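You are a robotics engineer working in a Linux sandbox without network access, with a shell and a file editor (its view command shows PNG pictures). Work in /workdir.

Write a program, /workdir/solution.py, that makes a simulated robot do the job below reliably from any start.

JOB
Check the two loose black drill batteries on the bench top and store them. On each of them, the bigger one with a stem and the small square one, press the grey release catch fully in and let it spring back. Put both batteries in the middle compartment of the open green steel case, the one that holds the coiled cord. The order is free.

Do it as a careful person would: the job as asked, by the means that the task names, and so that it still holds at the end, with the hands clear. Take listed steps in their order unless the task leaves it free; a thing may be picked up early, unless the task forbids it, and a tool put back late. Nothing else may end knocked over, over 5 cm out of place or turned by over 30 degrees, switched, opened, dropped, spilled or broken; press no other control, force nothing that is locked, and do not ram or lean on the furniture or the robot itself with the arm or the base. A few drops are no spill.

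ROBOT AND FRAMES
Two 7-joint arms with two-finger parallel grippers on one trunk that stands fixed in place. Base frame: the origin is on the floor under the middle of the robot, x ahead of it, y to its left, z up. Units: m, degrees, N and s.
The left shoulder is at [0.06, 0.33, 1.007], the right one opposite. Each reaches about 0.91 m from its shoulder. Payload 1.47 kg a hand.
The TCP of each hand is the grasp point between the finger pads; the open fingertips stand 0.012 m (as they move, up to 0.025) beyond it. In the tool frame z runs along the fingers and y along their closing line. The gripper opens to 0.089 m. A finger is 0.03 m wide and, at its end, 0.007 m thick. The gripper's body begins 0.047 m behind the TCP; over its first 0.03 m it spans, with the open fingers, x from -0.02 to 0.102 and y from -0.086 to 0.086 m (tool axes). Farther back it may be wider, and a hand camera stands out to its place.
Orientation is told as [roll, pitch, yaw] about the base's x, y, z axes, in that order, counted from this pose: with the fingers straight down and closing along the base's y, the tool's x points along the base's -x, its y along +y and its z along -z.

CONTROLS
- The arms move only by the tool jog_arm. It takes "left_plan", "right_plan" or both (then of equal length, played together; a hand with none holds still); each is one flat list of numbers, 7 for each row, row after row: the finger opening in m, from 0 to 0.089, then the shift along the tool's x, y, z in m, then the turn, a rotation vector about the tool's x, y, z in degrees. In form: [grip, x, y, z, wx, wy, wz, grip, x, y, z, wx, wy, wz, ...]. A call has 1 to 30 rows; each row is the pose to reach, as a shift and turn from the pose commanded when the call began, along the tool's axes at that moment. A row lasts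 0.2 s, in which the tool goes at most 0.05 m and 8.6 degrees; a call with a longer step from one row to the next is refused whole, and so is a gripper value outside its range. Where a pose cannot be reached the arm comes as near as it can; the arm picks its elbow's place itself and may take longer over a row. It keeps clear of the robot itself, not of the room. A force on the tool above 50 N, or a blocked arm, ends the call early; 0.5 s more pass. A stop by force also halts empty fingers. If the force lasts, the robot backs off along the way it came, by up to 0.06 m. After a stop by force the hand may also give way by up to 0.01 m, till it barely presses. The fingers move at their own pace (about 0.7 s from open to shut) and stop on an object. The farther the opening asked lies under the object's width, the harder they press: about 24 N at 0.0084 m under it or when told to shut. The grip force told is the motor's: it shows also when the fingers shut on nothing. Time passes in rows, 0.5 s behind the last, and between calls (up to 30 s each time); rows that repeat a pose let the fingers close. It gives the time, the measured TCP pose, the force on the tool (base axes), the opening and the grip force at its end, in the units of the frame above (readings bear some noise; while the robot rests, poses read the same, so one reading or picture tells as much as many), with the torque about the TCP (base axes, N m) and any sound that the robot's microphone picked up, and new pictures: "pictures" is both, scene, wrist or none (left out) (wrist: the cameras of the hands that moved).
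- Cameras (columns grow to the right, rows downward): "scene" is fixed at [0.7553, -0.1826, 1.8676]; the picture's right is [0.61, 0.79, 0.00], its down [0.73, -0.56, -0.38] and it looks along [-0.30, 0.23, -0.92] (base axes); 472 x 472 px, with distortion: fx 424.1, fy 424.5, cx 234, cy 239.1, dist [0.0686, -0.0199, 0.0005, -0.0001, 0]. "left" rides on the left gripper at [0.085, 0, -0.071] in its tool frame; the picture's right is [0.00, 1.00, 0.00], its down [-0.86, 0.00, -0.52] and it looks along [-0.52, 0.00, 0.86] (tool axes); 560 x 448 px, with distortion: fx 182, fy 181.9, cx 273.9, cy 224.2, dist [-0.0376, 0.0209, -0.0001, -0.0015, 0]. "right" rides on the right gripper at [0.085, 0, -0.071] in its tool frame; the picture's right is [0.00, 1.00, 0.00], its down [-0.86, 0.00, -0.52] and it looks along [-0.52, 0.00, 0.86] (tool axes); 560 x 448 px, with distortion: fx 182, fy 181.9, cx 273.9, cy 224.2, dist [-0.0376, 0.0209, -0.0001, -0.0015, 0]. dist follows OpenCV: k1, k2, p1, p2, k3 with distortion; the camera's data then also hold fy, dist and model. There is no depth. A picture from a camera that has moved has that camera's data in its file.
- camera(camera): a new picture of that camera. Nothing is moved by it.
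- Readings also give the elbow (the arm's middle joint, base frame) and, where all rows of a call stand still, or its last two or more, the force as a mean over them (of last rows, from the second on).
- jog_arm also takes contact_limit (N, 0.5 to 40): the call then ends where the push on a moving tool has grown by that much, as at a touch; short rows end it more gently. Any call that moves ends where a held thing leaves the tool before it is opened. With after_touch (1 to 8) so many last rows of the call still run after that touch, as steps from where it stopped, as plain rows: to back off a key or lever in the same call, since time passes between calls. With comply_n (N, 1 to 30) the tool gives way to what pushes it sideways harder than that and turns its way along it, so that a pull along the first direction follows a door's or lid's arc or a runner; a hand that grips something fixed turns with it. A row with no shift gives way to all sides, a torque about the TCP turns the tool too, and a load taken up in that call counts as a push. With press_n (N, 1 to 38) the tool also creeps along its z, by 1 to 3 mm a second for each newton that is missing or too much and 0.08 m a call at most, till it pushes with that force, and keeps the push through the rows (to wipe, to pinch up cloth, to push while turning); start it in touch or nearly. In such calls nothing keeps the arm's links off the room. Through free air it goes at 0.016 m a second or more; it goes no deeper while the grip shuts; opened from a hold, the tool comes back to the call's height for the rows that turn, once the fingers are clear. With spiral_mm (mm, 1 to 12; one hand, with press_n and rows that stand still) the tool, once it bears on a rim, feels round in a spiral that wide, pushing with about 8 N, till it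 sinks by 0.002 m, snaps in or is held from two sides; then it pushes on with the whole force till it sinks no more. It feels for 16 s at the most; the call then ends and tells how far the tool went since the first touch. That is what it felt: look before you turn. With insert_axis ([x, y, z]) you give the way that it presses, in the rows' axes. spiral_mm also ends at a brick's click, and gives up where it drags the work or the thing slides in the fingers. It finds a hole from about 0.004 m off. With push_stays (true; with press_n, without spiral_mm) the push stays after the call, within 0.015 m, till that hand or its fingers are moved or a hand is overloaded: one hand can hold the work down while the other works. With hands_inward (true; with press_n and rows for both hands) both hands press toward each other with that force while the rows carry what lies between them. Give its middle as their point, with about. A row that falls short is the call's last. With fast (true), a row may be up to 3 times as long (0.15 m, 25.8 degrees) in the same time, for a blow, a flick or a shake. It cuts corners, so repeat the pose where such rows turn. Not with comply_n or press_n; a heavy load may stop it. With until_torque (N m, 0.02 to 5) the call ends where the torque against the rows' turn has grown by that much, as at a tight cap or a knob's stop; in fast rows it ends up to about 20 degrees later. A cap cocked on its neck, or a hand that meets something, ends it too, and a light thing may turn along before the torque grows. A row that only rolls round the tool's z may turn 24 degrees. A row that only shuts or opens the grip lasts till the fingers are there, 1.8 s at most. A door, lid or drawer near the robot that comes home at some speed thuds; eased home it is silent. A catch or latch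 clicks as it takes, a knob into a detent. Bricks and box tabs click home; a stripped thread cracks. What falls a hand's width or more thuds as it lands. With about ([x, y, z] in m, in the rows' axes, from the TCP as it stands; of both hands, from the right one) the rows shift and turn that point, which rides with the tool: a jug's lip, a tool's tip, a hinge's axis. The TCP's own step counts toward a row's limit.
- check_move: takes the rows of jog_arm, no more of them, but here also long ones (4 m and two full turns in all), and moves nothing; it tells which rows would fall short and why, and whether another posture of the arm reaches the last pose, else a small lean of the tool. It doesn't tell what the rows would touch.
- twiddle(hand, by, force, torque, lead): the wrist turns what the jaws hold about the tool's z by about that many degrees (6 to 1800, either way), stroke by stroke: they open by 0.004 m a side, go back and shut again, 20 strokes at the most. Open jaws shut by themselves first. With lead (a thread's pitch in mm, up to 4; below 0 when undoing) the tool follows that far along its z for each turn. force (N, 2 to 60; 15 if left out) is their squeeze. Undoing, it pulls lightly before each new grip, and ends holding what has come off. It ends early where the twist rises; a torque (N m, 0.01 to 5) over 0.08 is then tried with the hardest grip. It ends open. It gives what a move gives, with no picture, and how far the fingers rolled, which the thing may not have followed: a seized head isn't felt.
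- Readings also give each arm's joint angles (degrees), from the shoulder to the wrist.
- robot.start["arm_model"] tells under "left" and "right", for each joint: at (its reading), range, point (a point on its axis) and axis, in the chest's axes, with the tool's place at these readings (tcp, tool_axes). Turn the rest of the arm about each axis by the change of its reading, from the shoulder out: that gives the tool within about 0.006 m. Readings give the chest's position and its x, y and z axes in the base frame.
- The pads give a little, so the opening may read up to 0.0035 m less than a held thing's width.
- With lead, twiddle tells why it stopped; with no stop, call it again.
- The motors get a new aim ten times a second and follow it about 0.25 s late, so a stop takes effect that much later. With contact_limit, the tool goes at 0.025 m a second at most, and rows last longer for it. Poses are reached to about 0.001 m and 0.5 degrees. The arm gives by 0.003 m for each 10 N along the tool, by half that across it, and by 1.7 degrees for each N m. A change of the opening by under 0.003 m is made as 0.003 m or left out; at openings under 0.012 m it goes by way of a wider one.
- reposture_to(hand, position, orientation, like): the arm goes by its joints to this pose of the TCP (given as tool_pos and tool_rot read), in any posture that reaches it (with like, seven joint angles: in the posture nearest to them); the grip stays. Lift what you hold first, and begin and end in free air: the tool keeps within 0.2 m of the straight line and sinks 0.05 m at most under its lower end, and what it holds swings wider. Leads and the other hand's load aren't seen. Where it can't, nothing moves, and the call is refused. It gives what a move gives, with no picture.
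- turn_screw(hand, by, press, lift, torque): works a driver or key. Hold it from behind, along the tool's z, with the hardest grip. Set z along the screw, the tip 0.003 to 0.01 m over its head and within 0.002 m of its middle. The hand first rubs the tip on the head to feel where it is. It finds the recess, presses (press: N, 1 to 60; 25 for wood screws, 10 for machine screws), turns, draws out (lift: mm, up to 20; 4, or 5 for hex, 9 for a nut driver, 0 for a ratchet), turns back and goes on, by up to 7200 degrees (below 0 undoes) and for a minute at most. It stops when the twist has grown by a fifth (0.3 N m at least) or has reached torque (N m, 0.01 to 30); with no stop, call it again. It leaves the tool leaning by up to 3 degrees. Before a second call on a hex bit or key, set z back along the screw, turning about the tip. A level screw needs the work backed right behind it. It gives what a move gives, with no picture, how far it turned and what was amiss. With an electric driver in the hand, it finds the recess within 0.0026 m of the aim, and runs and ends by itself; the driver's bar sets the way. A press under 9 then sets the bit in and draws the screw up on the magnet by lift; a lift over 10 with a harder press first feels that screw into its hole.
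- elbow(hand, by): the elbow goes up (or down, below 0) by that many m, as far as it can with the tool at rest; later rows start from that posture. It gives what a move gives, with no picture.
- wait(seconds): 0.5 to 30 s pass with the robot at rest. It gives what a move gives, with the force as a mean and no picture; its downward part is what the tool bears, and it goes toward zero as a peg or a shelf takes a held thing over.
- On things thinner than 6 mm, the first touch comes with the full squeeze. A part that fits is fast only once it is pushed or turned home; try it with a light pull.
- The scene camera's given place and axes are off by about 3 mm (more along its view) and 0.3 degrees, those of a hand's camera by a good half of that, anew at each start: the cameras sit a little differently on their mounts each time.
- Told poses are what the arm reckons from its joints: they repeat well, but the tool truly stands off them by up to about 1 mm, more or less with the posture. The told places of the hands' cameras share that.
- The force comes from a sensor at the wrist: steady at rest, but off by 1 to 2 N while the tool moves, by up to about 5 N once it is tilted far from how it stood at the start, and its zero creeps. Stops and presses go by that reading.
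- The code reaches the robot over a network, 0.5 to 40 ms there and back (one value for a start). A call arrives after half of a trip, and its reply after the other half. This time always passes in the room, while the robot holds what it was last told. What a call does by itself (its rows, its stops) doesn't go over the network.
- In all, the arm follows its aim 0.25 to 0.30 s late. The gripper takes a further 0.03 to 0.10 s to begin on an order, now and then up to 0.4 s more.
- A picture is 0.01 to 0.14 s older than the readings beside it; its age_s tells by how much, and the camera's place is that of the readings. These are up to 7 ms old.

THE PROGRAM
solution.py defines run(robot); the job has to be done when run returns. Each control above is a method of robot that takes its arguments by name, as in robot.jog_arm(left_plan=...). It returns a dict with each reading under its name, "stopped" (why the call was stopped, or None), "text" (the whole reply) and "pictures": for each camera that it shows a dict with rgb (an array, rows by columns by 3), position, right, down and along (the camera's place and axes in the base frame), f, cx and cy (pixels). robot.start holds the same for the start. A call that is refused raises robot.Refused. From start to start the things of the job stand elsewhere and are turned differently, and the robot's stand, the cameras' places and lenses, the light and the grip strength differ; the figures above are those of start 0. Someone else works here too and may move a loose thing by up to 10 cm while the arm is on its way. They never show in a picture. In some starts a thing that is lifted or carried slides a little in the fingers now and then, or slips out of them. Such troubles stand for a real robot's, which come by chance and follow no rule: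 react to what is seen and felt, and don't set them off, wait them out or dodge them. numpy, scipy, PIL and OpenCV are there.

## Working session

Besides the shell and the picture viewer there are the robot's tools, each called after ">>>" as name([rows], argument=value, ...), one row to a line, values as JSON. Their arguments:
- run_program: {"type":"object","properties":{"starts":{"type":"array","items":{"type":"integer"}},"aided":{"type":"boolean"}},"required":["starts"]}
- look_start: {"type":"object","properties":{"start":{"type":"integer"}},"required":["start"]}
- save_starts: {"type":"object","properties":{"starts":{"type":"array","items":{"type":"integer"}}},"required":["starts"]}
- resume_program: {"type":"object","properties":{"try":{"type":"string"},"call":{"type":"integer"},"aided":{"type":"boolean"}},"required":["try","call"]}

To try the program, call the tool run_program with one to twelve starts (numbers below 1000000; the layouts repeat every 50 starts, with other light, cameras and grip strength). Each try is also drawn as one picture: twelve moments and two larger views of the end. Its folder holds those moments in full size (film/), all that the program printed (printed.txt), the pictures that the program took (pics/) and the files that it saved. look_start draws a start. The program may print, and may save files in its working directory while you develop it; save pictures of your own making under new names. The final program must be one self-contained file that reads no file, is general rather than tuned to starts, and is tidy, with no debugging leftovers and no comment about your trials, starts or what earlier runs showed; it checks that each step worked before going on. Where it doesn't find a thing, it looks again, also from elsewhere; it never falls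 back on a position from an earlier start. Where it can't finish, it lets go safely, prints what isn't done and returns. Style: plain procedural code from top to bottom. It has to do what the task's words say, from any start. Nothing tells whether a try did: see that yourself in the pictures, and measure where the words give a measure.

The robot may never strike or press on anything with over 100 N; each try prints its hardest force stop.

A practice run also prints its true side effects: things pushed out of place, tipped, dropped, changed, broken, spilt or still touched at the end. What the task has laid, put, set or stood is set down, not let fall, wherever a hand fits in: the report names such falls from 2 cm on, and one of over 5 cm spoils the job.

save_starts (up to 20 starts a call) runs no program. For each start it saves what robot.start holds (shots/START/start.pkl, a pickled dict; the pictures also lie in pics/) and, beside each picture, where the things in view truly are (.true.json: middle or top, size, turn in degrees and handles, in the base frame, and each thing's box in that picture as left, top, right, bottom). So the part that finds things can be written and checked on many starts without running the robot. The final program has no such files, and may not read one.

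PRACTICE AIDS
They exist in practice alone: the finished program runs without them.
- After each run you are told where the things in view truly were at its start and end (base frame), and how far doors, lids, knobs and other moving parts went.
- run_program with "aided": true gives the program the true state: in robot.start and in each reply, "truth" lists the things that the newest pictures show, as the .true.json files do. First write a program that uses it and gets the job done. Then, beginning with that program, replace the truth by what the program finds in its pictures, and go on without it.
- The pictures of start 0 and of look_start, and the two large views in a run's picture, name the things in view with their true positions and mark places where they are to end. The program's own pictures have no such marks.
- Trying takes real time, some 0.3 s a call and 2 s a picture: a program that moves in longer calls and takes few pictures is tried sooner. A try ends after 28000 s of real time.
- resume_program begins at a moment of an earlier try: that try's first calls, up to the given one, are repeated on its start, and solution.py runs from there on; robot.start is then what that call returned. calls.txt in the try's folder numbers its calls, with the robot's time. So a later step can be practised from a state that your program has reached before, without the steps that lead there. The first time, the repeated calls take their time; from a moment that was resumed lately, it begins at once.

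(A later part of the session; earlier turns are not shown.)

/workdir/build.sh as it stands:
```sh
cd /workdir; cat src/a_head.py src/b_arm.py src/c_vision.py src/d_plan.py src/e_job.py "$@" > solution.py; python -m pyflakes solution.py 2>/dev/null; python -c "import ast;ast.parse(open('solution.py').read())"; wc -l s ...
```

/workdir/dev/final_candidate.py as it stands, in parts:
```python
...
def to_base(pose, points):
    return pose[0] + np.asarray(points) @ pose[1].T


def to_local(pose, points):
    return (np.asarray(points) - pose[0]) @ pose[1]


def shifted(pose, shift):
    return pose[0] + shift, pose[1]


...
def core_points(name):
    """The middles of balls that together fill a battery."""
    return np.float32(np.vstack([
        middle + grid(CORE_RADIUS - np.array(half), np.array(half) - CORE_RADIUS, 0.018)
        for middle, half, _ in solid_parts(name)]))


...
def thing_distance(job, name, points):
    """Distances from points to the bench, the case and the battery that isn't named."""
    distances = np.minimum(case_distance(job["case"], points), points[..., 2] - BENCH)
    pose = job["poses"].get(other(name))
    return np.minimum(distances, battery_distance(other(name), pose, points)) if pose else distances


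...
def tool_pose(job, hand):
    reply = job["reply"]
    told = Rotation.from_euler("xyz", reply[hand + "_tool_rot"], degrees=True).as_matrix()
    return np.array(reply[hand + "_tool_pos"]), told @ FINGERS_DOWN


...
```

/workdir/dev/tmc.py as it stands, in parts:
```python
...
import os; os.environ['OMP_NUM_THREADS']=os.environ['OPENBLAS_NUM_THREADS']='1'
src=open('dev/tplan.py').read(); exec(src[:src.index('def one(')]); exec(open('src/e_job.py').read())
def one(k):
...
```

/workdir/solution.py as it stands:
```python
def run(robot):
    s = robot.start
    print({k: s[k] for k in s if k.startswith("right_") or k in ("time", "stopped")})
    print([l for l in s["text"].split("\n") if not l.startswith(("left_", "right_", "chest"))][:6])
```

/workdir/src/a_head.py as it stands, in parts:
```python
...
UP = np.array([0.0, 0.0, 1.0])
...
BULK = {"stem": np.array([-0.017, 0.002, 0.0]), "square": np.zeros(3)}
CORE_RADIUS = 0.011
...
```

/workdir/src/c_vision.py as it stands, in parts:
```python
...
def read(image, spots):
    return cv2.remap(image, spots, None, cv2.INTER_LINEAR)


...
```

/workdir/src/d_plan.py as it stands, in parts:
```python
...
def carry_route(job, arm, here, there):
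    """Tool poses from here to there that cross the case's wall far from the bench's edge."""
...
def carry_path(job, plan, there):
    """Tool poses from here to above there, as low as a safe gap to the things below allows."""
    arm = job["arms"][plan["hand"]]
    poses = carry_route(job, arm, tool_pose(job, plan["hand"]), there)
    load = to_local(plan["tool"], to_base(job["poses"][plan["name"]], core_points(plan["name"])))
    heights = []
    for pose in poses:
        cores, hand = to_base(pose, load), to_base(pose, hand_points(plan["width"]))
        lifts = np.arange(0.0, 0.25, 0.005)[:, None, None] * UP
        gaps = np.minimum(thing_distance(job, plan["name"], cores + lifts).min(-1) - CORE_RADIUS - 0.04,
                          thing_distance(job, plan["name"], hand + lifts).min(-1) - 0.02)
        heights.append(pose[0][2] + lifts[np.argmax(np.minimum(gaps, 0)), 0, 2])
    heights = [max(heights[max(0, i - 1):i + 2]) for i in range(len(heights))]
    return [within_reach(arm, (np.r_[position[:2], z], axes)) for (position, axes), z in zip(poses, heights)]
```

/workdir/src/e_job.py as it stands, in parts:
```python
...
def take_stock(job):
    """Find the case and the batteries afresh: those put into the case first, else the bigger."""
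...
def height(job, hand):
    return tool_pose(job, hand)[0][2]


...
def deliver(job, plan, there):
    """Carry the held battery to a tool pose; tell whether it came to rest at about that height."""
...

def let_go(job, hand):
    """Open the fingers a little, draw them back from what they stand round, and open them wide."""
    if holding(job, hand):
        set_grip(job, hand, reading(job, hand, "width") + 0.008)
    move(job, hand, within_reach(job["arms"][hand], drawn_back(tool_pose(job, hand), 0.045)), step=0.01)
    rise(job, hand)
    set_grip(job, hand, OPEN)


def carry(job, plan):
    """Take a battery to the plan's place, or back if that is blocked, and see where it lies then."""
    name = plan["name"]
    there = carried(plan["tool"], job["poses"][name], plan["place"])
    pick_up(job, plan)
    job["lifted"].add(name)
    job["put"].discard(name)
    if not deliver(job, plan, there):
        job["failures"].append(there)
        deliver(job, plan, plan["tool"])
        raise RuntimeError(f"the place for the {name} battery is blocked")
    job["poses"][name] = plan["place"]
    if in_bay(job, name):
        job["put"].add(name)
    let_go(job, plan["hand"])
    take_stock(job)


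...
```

>>> resume_program(try="018_start39", call=163)

```text
start 39: the program ran to its end; ended at 232 s after 0 calls; force stops 0; side effects: old drill battery is still touched; picture: runs/021_start39/film.png
truly, at the start (base frame, m): stem battery catch middle [0.58, -0.21, 0.921], turned to -0.0 degrees (shut 0.0, open 7.0); stem battery middle [0.607, -0.21, 0.886], turned -90.0 degrees; steel case middle bay top [0.467, 0.155, 0.854], turned -90.0 degrees; square battery catch middle [0.551, -0.111, 0.891], turned to -0.0 degrees (shut 0.0, open 7.0); square battery middle [0.59, -0.108, 0.873], turned 5.0 degrees; steel case handle middle [0.329, 0.147, 0.897], turned to 28.2 degrees (shut 0.0, open 85.0); steel drill case latch middle [0.354, 0.0, 0.902], turned to 172.0 degrees (shut 0.0, open 172.0); box charger cord middle [0.465, 0.175, 0.871]; steel drill case latch middle [0.354, 0.3, 0.902], turned to 172.0 degrees (shut 0.0, open 172.0); steel drill case middle [0.506, 0.15, 0.896], turned -90.0 degrees; box charger middle [0.488, 0.292, 0.903], turned -90.0 degrees; box charger plug middle [0.546, 0.105, 0.871], turned -174.0 degrees; old cordless drill trigger middle [0.563, 0.054, 0.883], slid to -0.0 (shut 0.0, open 0.008); old cordless drill middle [0.556, 0.055, 0.883], turned 90.0 degrees; steel drill case lid middle [0.734, 0.15, 1.06], turned to 121.0 degrees (shut 0.0, open 121.0); old cordless drill chuck middle [0.608, 0.162, 0.882], turned to 0.4 degrees (shut 0.0, open 360.0)
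truly, at the end (base frame, m): stem battery catch middle [0.43, 0.107, 0.932], turned to -0.0 degrees (shut 0.0, open 7.0); stem battery middle [0.43, 0.138, 0.9], turned 0.0 degrees; steel case middle bay top [0.467, 0.155, 0.854], turned -90.0 degrees; square battery catch middle [0.438, -0.133, 0.932], turned to -0.0 degrees (shut 0.0, open 7.0); square battery middle [0.462, -0.141, 0.897], turned -32.0 degrees; steel drill case latch middle [0.354, 0.0, 0.902], turned to 172.0 degrees (shut 0.0, open 172.0); old cordless drill middle [0.556, 0.055, 0.883], turned 90.0 degrees; old cordless drill trigger middle [0.563, 0.054, 0.883], slid to -0.0 (shut 0.0, open 0.008); box charger plug middle [0.546, 0.105, 0.871], turned 167.0 degrees; old cordless drill direction switch middle [0.64, 0.08, 0.882], slid to -0.0 (shut 0.0, open 0.012); steel case handle middle [0.329, 0.147, 0.897], turned to 28.4 degrees (shut 0.0, open 85.0); box charger cord middle [0.463, 0.174, 0.869]; sanding block middle [0.68, -0.35, 0.865], turned -10.0 degrees; steel drill case middle [0.506, 0.15, 0.896], turned -90.0 degrees; old cordless drill chuck middle [0.608, 0.162, 0.882], turned to 0.4 degrees (shut 0.0, open 360.0); sponge middle [0.77, -0.23, 0.866]
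truly, parts that move: stem battery catch turns from 0 (shut) to 7 (open) degrees: -0 at the start, -0 to 7 on the way, -0 at the end; square battery catch turns from 0 (shut) to 7 (open) degrees: -0 at the start, -0 to 7 on the way, -0 at the end; steel case handle turns from 0 (shut) to 85 (open) degrees: 28.2 at the start, 28.2 to 28.4 on the way, 28.4 at the end; steel drill case latch turns from 0 (shut) to 172 (open) degrees: 172 at the start, 172 to 172 on the way, 172 at the end; steel drill case latch turns from 0 (shut) to 172 (open) degrees: 172 at the start, 172 to 172 on the way, 172 at the end; old cordless drill trigger slides from 0 (shut) to 8 (open) mm: -0 at the start, -0 to -0 on the way, -0 at the end; steel drill case lid turns from 0 (shut) to 121 (open) degrees: 121 at the start, 121 to 121 on the way, 121 at the end; old cordless drill chuck turns from 0 (shut) to 360 (open) degrees: 0.4 at the start, 0.4 to 0.4 on the way, 0.4 at the end
{'stopped': None, 'time': 232.2, 'right_tool_pos': [0.438, -0.1354, 0.9401], 'right_tool_rot': [-15.9, 10.0, 135.1], 'right_wrist_force': [0.3, 0.0, -3.6], 'right_wrist_torque': [0.03, 0.14, 0.03], 'right_width': 0.0561, 'right_finger_force': 24.4, 'right_joint angles': [-117.4, 21.2, 146.7, 145.1, -27.5, 37.6, 92.6], 'right_elbow': [0.056, -0.4012, 1.2962]}
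['time: 232.2', "right joints allow a turn about the tool's z of: [90.0, -300.0]"]
```

>>> resume_program(try="018_start39", call=166)

```text
start 39: the program ran to its end; ended at 236 s after 0 calls; force stops 0; side effects: old drill battery is still touched; picture: runs/022_start39/film.png
truly, at the start (base frame, m): stem battery catch middle [0.58, -0.21, 0.921], turned to -0.0 degrees (shut 0.0, open 7.0); stem battery middle [0.607, -0.21, 0.886], turned -90.0 degrees; steel case middle bay top [0.467, 0.155, 0.854], turned -90.0 degrees; square battery catch middle [0.551, -0.111, 0.891], turned to -0.0 degrees (shut 0.0, open 7.0); square battery middle [0.59, -0.108, 0.873], turned 5.0 degrees; steel case handle middle [0.329, 0.147, 0.897], turned to 28.2 degrees (shut 0.0, open 85.0); steel drill case latch middle [0.354, 0.0, 0.902], turned to 172.0 degrees (shut 0.0, open 172.0); box charger cord middle [0.465, 0.175, 0.871]; steel drill case latch middle [0.354, 0.3, 0.902], turned to 172.0 degrees (shut 0.0, open 172.0); steel drill case middle [0.506, 0.15, 0.896], turned -90.0 degrees; box charger middle [0.488, 0.292, 0.903], turned -90.0 degrees; box charger plug middle [0.546, 0.105, 0.871], turned -174.0 degrees; old cordless drill trigger middle [0.563, 0.054, 0.883], slid to -0.0 (shut 0.0, open 0.008); old cordless drill middle [0.556, 0.055, 0.883], turned 90.0 degrees; steel drill case lid middle [0.734, 0.15, 1.06], turned to 121.0 degrees (shut 0.0, open 121.0); old cordless drill chuck middle [0.608, 0.162, 0.882], turned to 0.4 degrees (shut 0.0, open 360.0)
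truly, at the end (base frame, m): stem battery catch middle [0.43, 0.107, 0.932], turned to -0.0 degrees (shut 0.0, open 7.0); stem battery middle [0.43, 0.138, 0.9], turned 0.0 degrees; steel case middle bay top [0.467, 0.155, 0.854], turned -90.0 degrees; square battery catch middle [0.438, -0.131, 0.93], turned to -0.0 degrees (shut 0.0, open 7.0); square battery middle [0.463, -0.141, 0.896], turned -33.0 degrees; steel drill case latch middle [0.354, 0.0, 0.902], turned to 172.0 degrees (shut 0.0, open 172.0); old cordless drill middle [0.556, 0.055, 0.883], turned 90.0 degrees; old cordless drill trigger middle [0.563, 0.054, 0.883], slid to -0.0 (shut 0.0, open 0.008); box charger plug middle [0.546, 0.105, 0.871], turned 167.0 degrees; old cordless drill direction switch middle [0.64, 0.08, 0.882], slid to -0.0 (shut 0.0, open 0.012); steel case handle middle [0.329, 0.147, 0.897], turned to 28.4 degrees (shut 0.0, open 85.0); box charger cord middle [0.463, 0.174, 0.869]; sanding block middle [0.68, -0.35, 0.865], turned -10.0 degrees; steel drill case middle [0.506, 0.15, 0.896], turned -90.0 degrees; old cordless drill chuck middle [0.608, 0.162, 0.882], turned to 0.4 degrees (shut 0.0, open 360.0); sponge middle [0.77, -0.23, 0.866]
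truly, parts that move: stem battery catch turns from 0 (shut) to 7 (open) degrees: -0 at the start, -0 to -0 on the way, -0 at the end; square battery catch turns from 0 (shut) to 7 (open) degrees: -0 at the start, -0 to -0 on the way, -0 at the end; steel case handle turns from 0 (shut) to 85 (open) degrees: 28.2 at the start, 28.2 to 28.4 on the way, 28.4 at the end; steel drill case latch turns from 0 (shut) to 172 (open) degrees: 172 at the start, 172 to 172 on the way, 172 at the end; steel drill case latch turns from 0 (shut) to 172 (open) degrees: 172 at the start, 172 to 172 on the way, 172 at the end; old cordless drill trigger slides from 0 (shut) to 8 (open) mm: -0 at the start, -0 to -0 on the way, -0 at the end; steel drill case lid turns from 0 (shut) to 121 (open) degrees: 121 at the start, 121 to 121 on the way, 121 at the end; old cordless drill chuck turns from 0 (shut) to 360 (open) degrees: 0.4 at the start, 0.4 to 0.4 on the way, 0.4 at the end
{'stopped': None, 'time': 235.7, 'right_tool_pos': [0.4382, -0.1348, 0.9385], 'right_tool_rot': [-16.0, 10.5, 135.0], 'right_wrist_force': [-2.8, 1.9, 7.2], 'right_mean force': [-2.92, 1.76, 7.11], 'right_wrist_torque': [-0.23, -0.02, -0.03], 'right_width': 0.0561, 'right_finger_force': 24.4, 'right_joint angles': [-117.0, 20.9, 146.5, 145.3, -28.6, 37.1, 93.6], 'right_elbow': [0.0571, -0.4, 1.2958]}
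['time: 235.7', "right joints allow a turn about the tool's z of: [90.0, -300.0]"]
```

```bash
cd /workdir && python3 - <<'E'
def sub(path, old, new):
    s=open(path).read(); assert s.count(old)==1, (path, old); open(path,'w').write(s.replace(old,new))
D,J=('src/d_plan.py','src/e_job.py')
sub(D,'''    """Tool poses from here to above there, as low as a safe gap to the things below allows."""
    arm = job["arms"][plan["hand"]]
    poses = carry_route(job, arm, tool_pose(job, plan["hand"]), there)
    load = to_local(plan["tool"], to_base(job["poses"][plan["name"]], core_points(plan["name"])))
    heights = []
''','''    """Tool poses from here to above there, as low as a safe gap to the things below allows.

    The gap is wider under a battery that is held off its middle, since that may swing down.
    """
    arm, name = job["arms"][plan["hand"]], plan["name"]
    poses = carry_route(job, arm, tool_pose(job, plan["hand"]), there)
    load = to_local(plan["tool"], to_base(job["poses"][name], core_points(name)))
    lever = np.linalg.norm((to_base(job["poses"][name], BULK[name]) - plan["tool"][0])[:2])
    clearance = CORE_RADIUS + np.clip(1.8 * lever, 0.04, 0.065)
    heights = []
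''')
sub(D,'''        gaps = np.minimum(thing_distance(job, plan["name"], cores + lifts).min(-1) - CORE_RADIUS - 0.04,
                          thing_distance(job, plan["name"], hand + lifts).min(-1) - 0.02)
''','''        gaps = np.minimum(thing_distance(job, name, cores + lifts).min(-1) - clearance,
                          thing_distance(job, name, hand + lifts).min(-1) - 0.02)
''')
sub(J,'''    """Take a battery to the plan's place, or back if that is blocked, and see where it lies then."""
    name = plan["name"]
''','''    """Take a battery to the plan's place and see where it lies then.

    If it touches down too high, the place is blocked or the battery hangs low: it goes back.
    """
    name, hand = plan["name"], plan["hand"]
''')
sub(J,'''        job["failures"].append(there)
        deliver(job, plan, plan["tool"])
        raise RuntimeError(f"the place for the {name} battery is blocked")
''','''        job["failures"].append(there)
        job["poses"][name] = shifted(job["poses"][name], UP * min(there[0][2] - height(job, hand), 0))
        deliver(job, plan, plan["tool"])
        raise RuntimeError(f"the {name} battery didn't come to rest in its place")
''')
sub(J,'''    let_go(job, plan["hand"])
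    take_stock(job)''','''    let_go(job, hand)
    take_stock(job)''')
E
sh build.sh; sed -n '/^def deliver/,/^def free_hands/p' src/e_job.py; cat dev/tmc.py | head -50; python3 - <<'E'
import cv2,numpy as np
ims=[cv2.imread(f'/workdir/runs/018_start{n}/film.png')[690:900,280:520] for n in (35,36,37,38,40,41,42,43,44,39)]
cv2.imwrite('/tmp/v.png',np.vstack([np.hstack(ims[:5]),np.hstack(ims[5:])]))
E
```

```text
1461 solution.py
def deliver(job, plan, there):
    """Carry the held battery to a tool pose; tell whether it came to rest at about that height."""
    hand = plan["hand"]
    move(job, hand, *carry_path(job, plan, there))
    if not holding(job, hand):
        raise RuntimeError("the battery has left the fingers")
    if height(job, hand) > there[0][2] + 0.105:
        move(job, hand, shifted(there, UP * 0.1))
    return lower(job, hand, there[0][2] - 0.02) and height(job, hand) < there[0][2] + 0.035


def let_go(job, hand):
    """Open the fingers a little, draw them back from what they stand round, and open them wide."""
    if holding(job, hand):
        set_grip(job, hand, reading(job, hand, "width") + 0.008)
    move(job, hand, within_reach(job["arms"][hand], drawn_back(tool_pose(job, hand), 0.045)), step=0.01)
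    rise(job, hand)
    set_grip(job, hand, OPEN)


def carry(job, plan):
    """Take a battery to the plan's place and see where it lies then.

    If it touches down too high, the place is blocked or the battery hangs low: it goes back.
    """
    name, hand = plan["name"], plan["hand"]
    there = carried(plan["tool"], job["poses"][name], plan["place"])
    pick_up(job, plan)
    job["lifted"].add(name)
    job["put"].discard(name)
    if not deliver(job, plan, there):
        job["failures"].append(there)
        job["poses"][name] = shifted(job["poses"][name], UP * min(there[0][2] - height(job, hand), 0))
        deliver(job, plan, plan["tool"])
        raise RuntimeError(f"the {name} battery didn't come to rest in its place")
    job["poses"][name] = plan["place"]
    if in_bay(job, name):
        job["put"].add(name)
    let_go(job, hand)
    take_stock(job)


def free_hands(job):
# Monte Carlo of the planner: layouts with one battery slid by up to 10 cm
import os; os.environ['OMP_NUM_THREADS']=os.environ['OPENBLAS_NUM_THREADS']='1'
src=open('dev/tplan.py').read(); exec(src[:src.index('def one(')]); exec(open('src/e_job.py').read())
def one(k):
    n=k%35; job=start_job(n); rng=np.random.default_rng(k); t=time.time(); out=[k]
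    job.update(pressed=set(),put=set())
    if k>=35:
        name=['stem','square'][rng.integers(2)]
        while True:
            a=rng.uniform(0,2*np.pi); d=rng.uniform(0.05,0.1)
            p=job['poses'][name]; q=(p[0]+d*np.array([np.cos(a),np.sin(a),0]),turn(UP*rng.uniform(-5,5))@p[1])
            if battery_gaps(job,name,q[0]+UP*0.01,q[1])>0.005 and to_local(job['case'],placed_cores(name,*q))[:,0].min()>-0.1: break
        job['poses'][name]=q; out+=[name[:2],to_local(job['case'],q[0])[:2].round(2).tolist()]
    bad=False; worst=0
    for i in range(9):
        step,p=next_step(job)
        if not p: break
        out+=['|',step.__name__[:2],p['name'][:2],tell(job,p)]; worst=max(worst,p['cost'])
        arm=job['arms'][p['hand']]
        try:
            overhead(arm,drawn_back(p['tool'],RUN_UP))
            if step is carry:
                there=carried(p['tool'],job['poses'][p['name']],p['place'])
                globals()['tool_pose']=lambda j,h:p['tool']
                path=carry_path(job,p,there)
                top=max(x[0][2] for x in path)-p['tool'][0][2]
                load=to_local(p['tool'],to_base(job['poses'][p['name']],core_points(p['name'])))
                g=min(min(thing_distance(job,p['name'],to_base(x,load)).min()-CORE_RADIUS,thing_distance(job,p['name'],to_base(x,hand_points(p['width']))).min()) for x in path)
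                if top>0.2 or g<0.015: out+=[f'TOP{top:.2f} GAP{g:.3f}']; bad=True
                overhead(arm,within_reach(arm,drawn_back(there,0.045)))
                job['poses'][p['name']]=p['place']
                if in_bay(job,p['name']): job['put'].add(p['name'])
            else: job['pressed'].add(p['name'])
        except RuntimeError as e: out+=['ERR']; bad=True; break
    if left_to_do(job): out+=['UNDONE']; bad=True
    return bad or worst>=10 or i>6,out+[f'{time.time()-t:.0f}s']
if __name__=='__main__':
    c=0
    for bad,o in mp.Pool(2).imap(one,range(int(sys.argv[1]),int(sys.argv[2]))):
        c+=1
        if bad: print(*o,flush=True)
    print(c,'tried')
```

View /tmp/v.png

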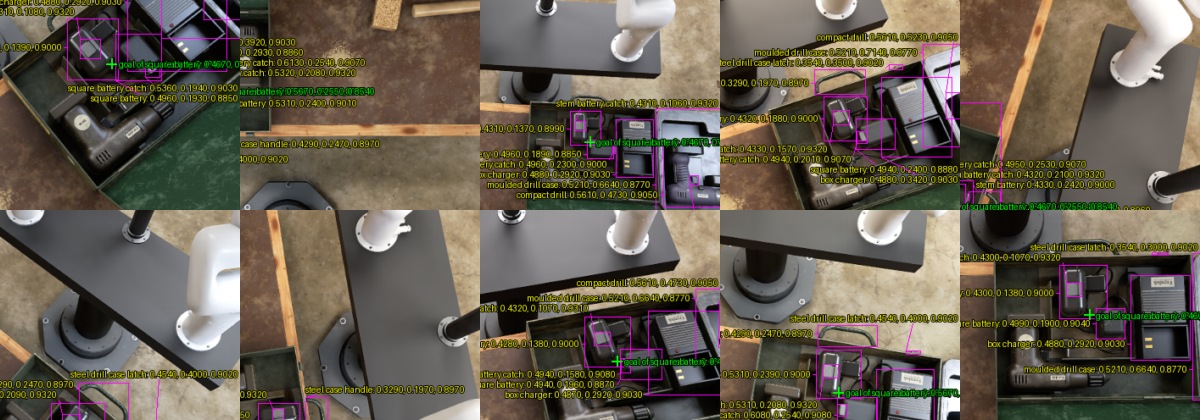

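```bash
cd /workdir && sh build.sh && awk 'length>110' solution.py; python3 -c "import solution" && wc -l solution.py && diff dev/final_candidate.py solution.py; timeout 500 python3 dev/tmc.py 0 80 | tail -15
```

```text
1461 solution.py
1461 solution.py
1111,1112c1111,1115
<     """Tool poses from here to above there, as low as a safe gap to the things below allows."""
<     arm = job["arms"][plan["hand"]]
---
>     """Tool poses from here to above there, as low as a safe gap to the things below allows.
> 
>     The gap is wider under a battery that is held off its middle, since that may swing down.
>     """
>     arm, name = job["arms"][plan["hand"]], plan["name"]
1114c1117,1119
<     load = to_local(plan["tool"], to_base(job["poses"][plan["name"]], core_points(plan["name"])))
---
>     load = to_local(plan["tool"], to_base(job["poses"][name], core_points(name)))
>     lever = np.linalg.norm((to_base(job["poses"][name], BULK[name]) - plan["tool"][0])[:2])
>     clearance = CORE_RADIUS + np.clip(1.8 * lever, 0.04, 0.065)
1119,1120c1124,1125
<         gaps = np.minimum(thing_distance(job, plan["name"], cores + lifts).min(-1) - CORE_RADIUS - 0.04,
<                           thing_distance(job, plan["name"], hand + lifts).min(-1) - 0.02)
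---
>         gaps = np.minimum(thing_distance(job, name, cores + lifts).min(-1) - clearance,
>                           thing_distance(job, name, hand + lifts).min(-1) - 0.02)
1351,1352c1356,1360
<     """Take a battery to the plan's place, or back if that is blocked, and see where it lies then."""
<     name = plan["name"]
---
>     """Take a battery to the plan's place and see where it lies then.
> 
>     If it touches down too high, the place is blocked or the battery hangs low: it goes back.
>     """
>     name, hand = plan["name"], plan["hand"]
1358a1367
>         job["poses"][name] = shifted(job["poses"][name], UP * min(there[0][2] - height(job, hand), 0))
1360c1369
<         raise RuntimeError(f"the place for the {name} battery is blocked")
---
>         raise RuntimeError(f"the {name} battery didn't come to rest in its place")
1364c1373
<     let_go(job, plan["hand"])
---
>     let_go(job, hand)
55 sq [-0.04, -0.25] | sq sq r c0.0 l0 | po st r c0.5 l5 | ca st r c8.3 l21 w50/72 ->(-38,-13,90) | ca sq l c14.5 l19 w56/78 ->(28,36,180) 4s
56 st [0.24, -0.35] | sq sq r c0.0 l0 | po st r c2.5 l25 | ca st r c17.8 l24 w50/72 ->(-38,-13,90) | ca sq l c1.7 l0 w56/78 ->(28,36,90) 8s
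80 tried
```

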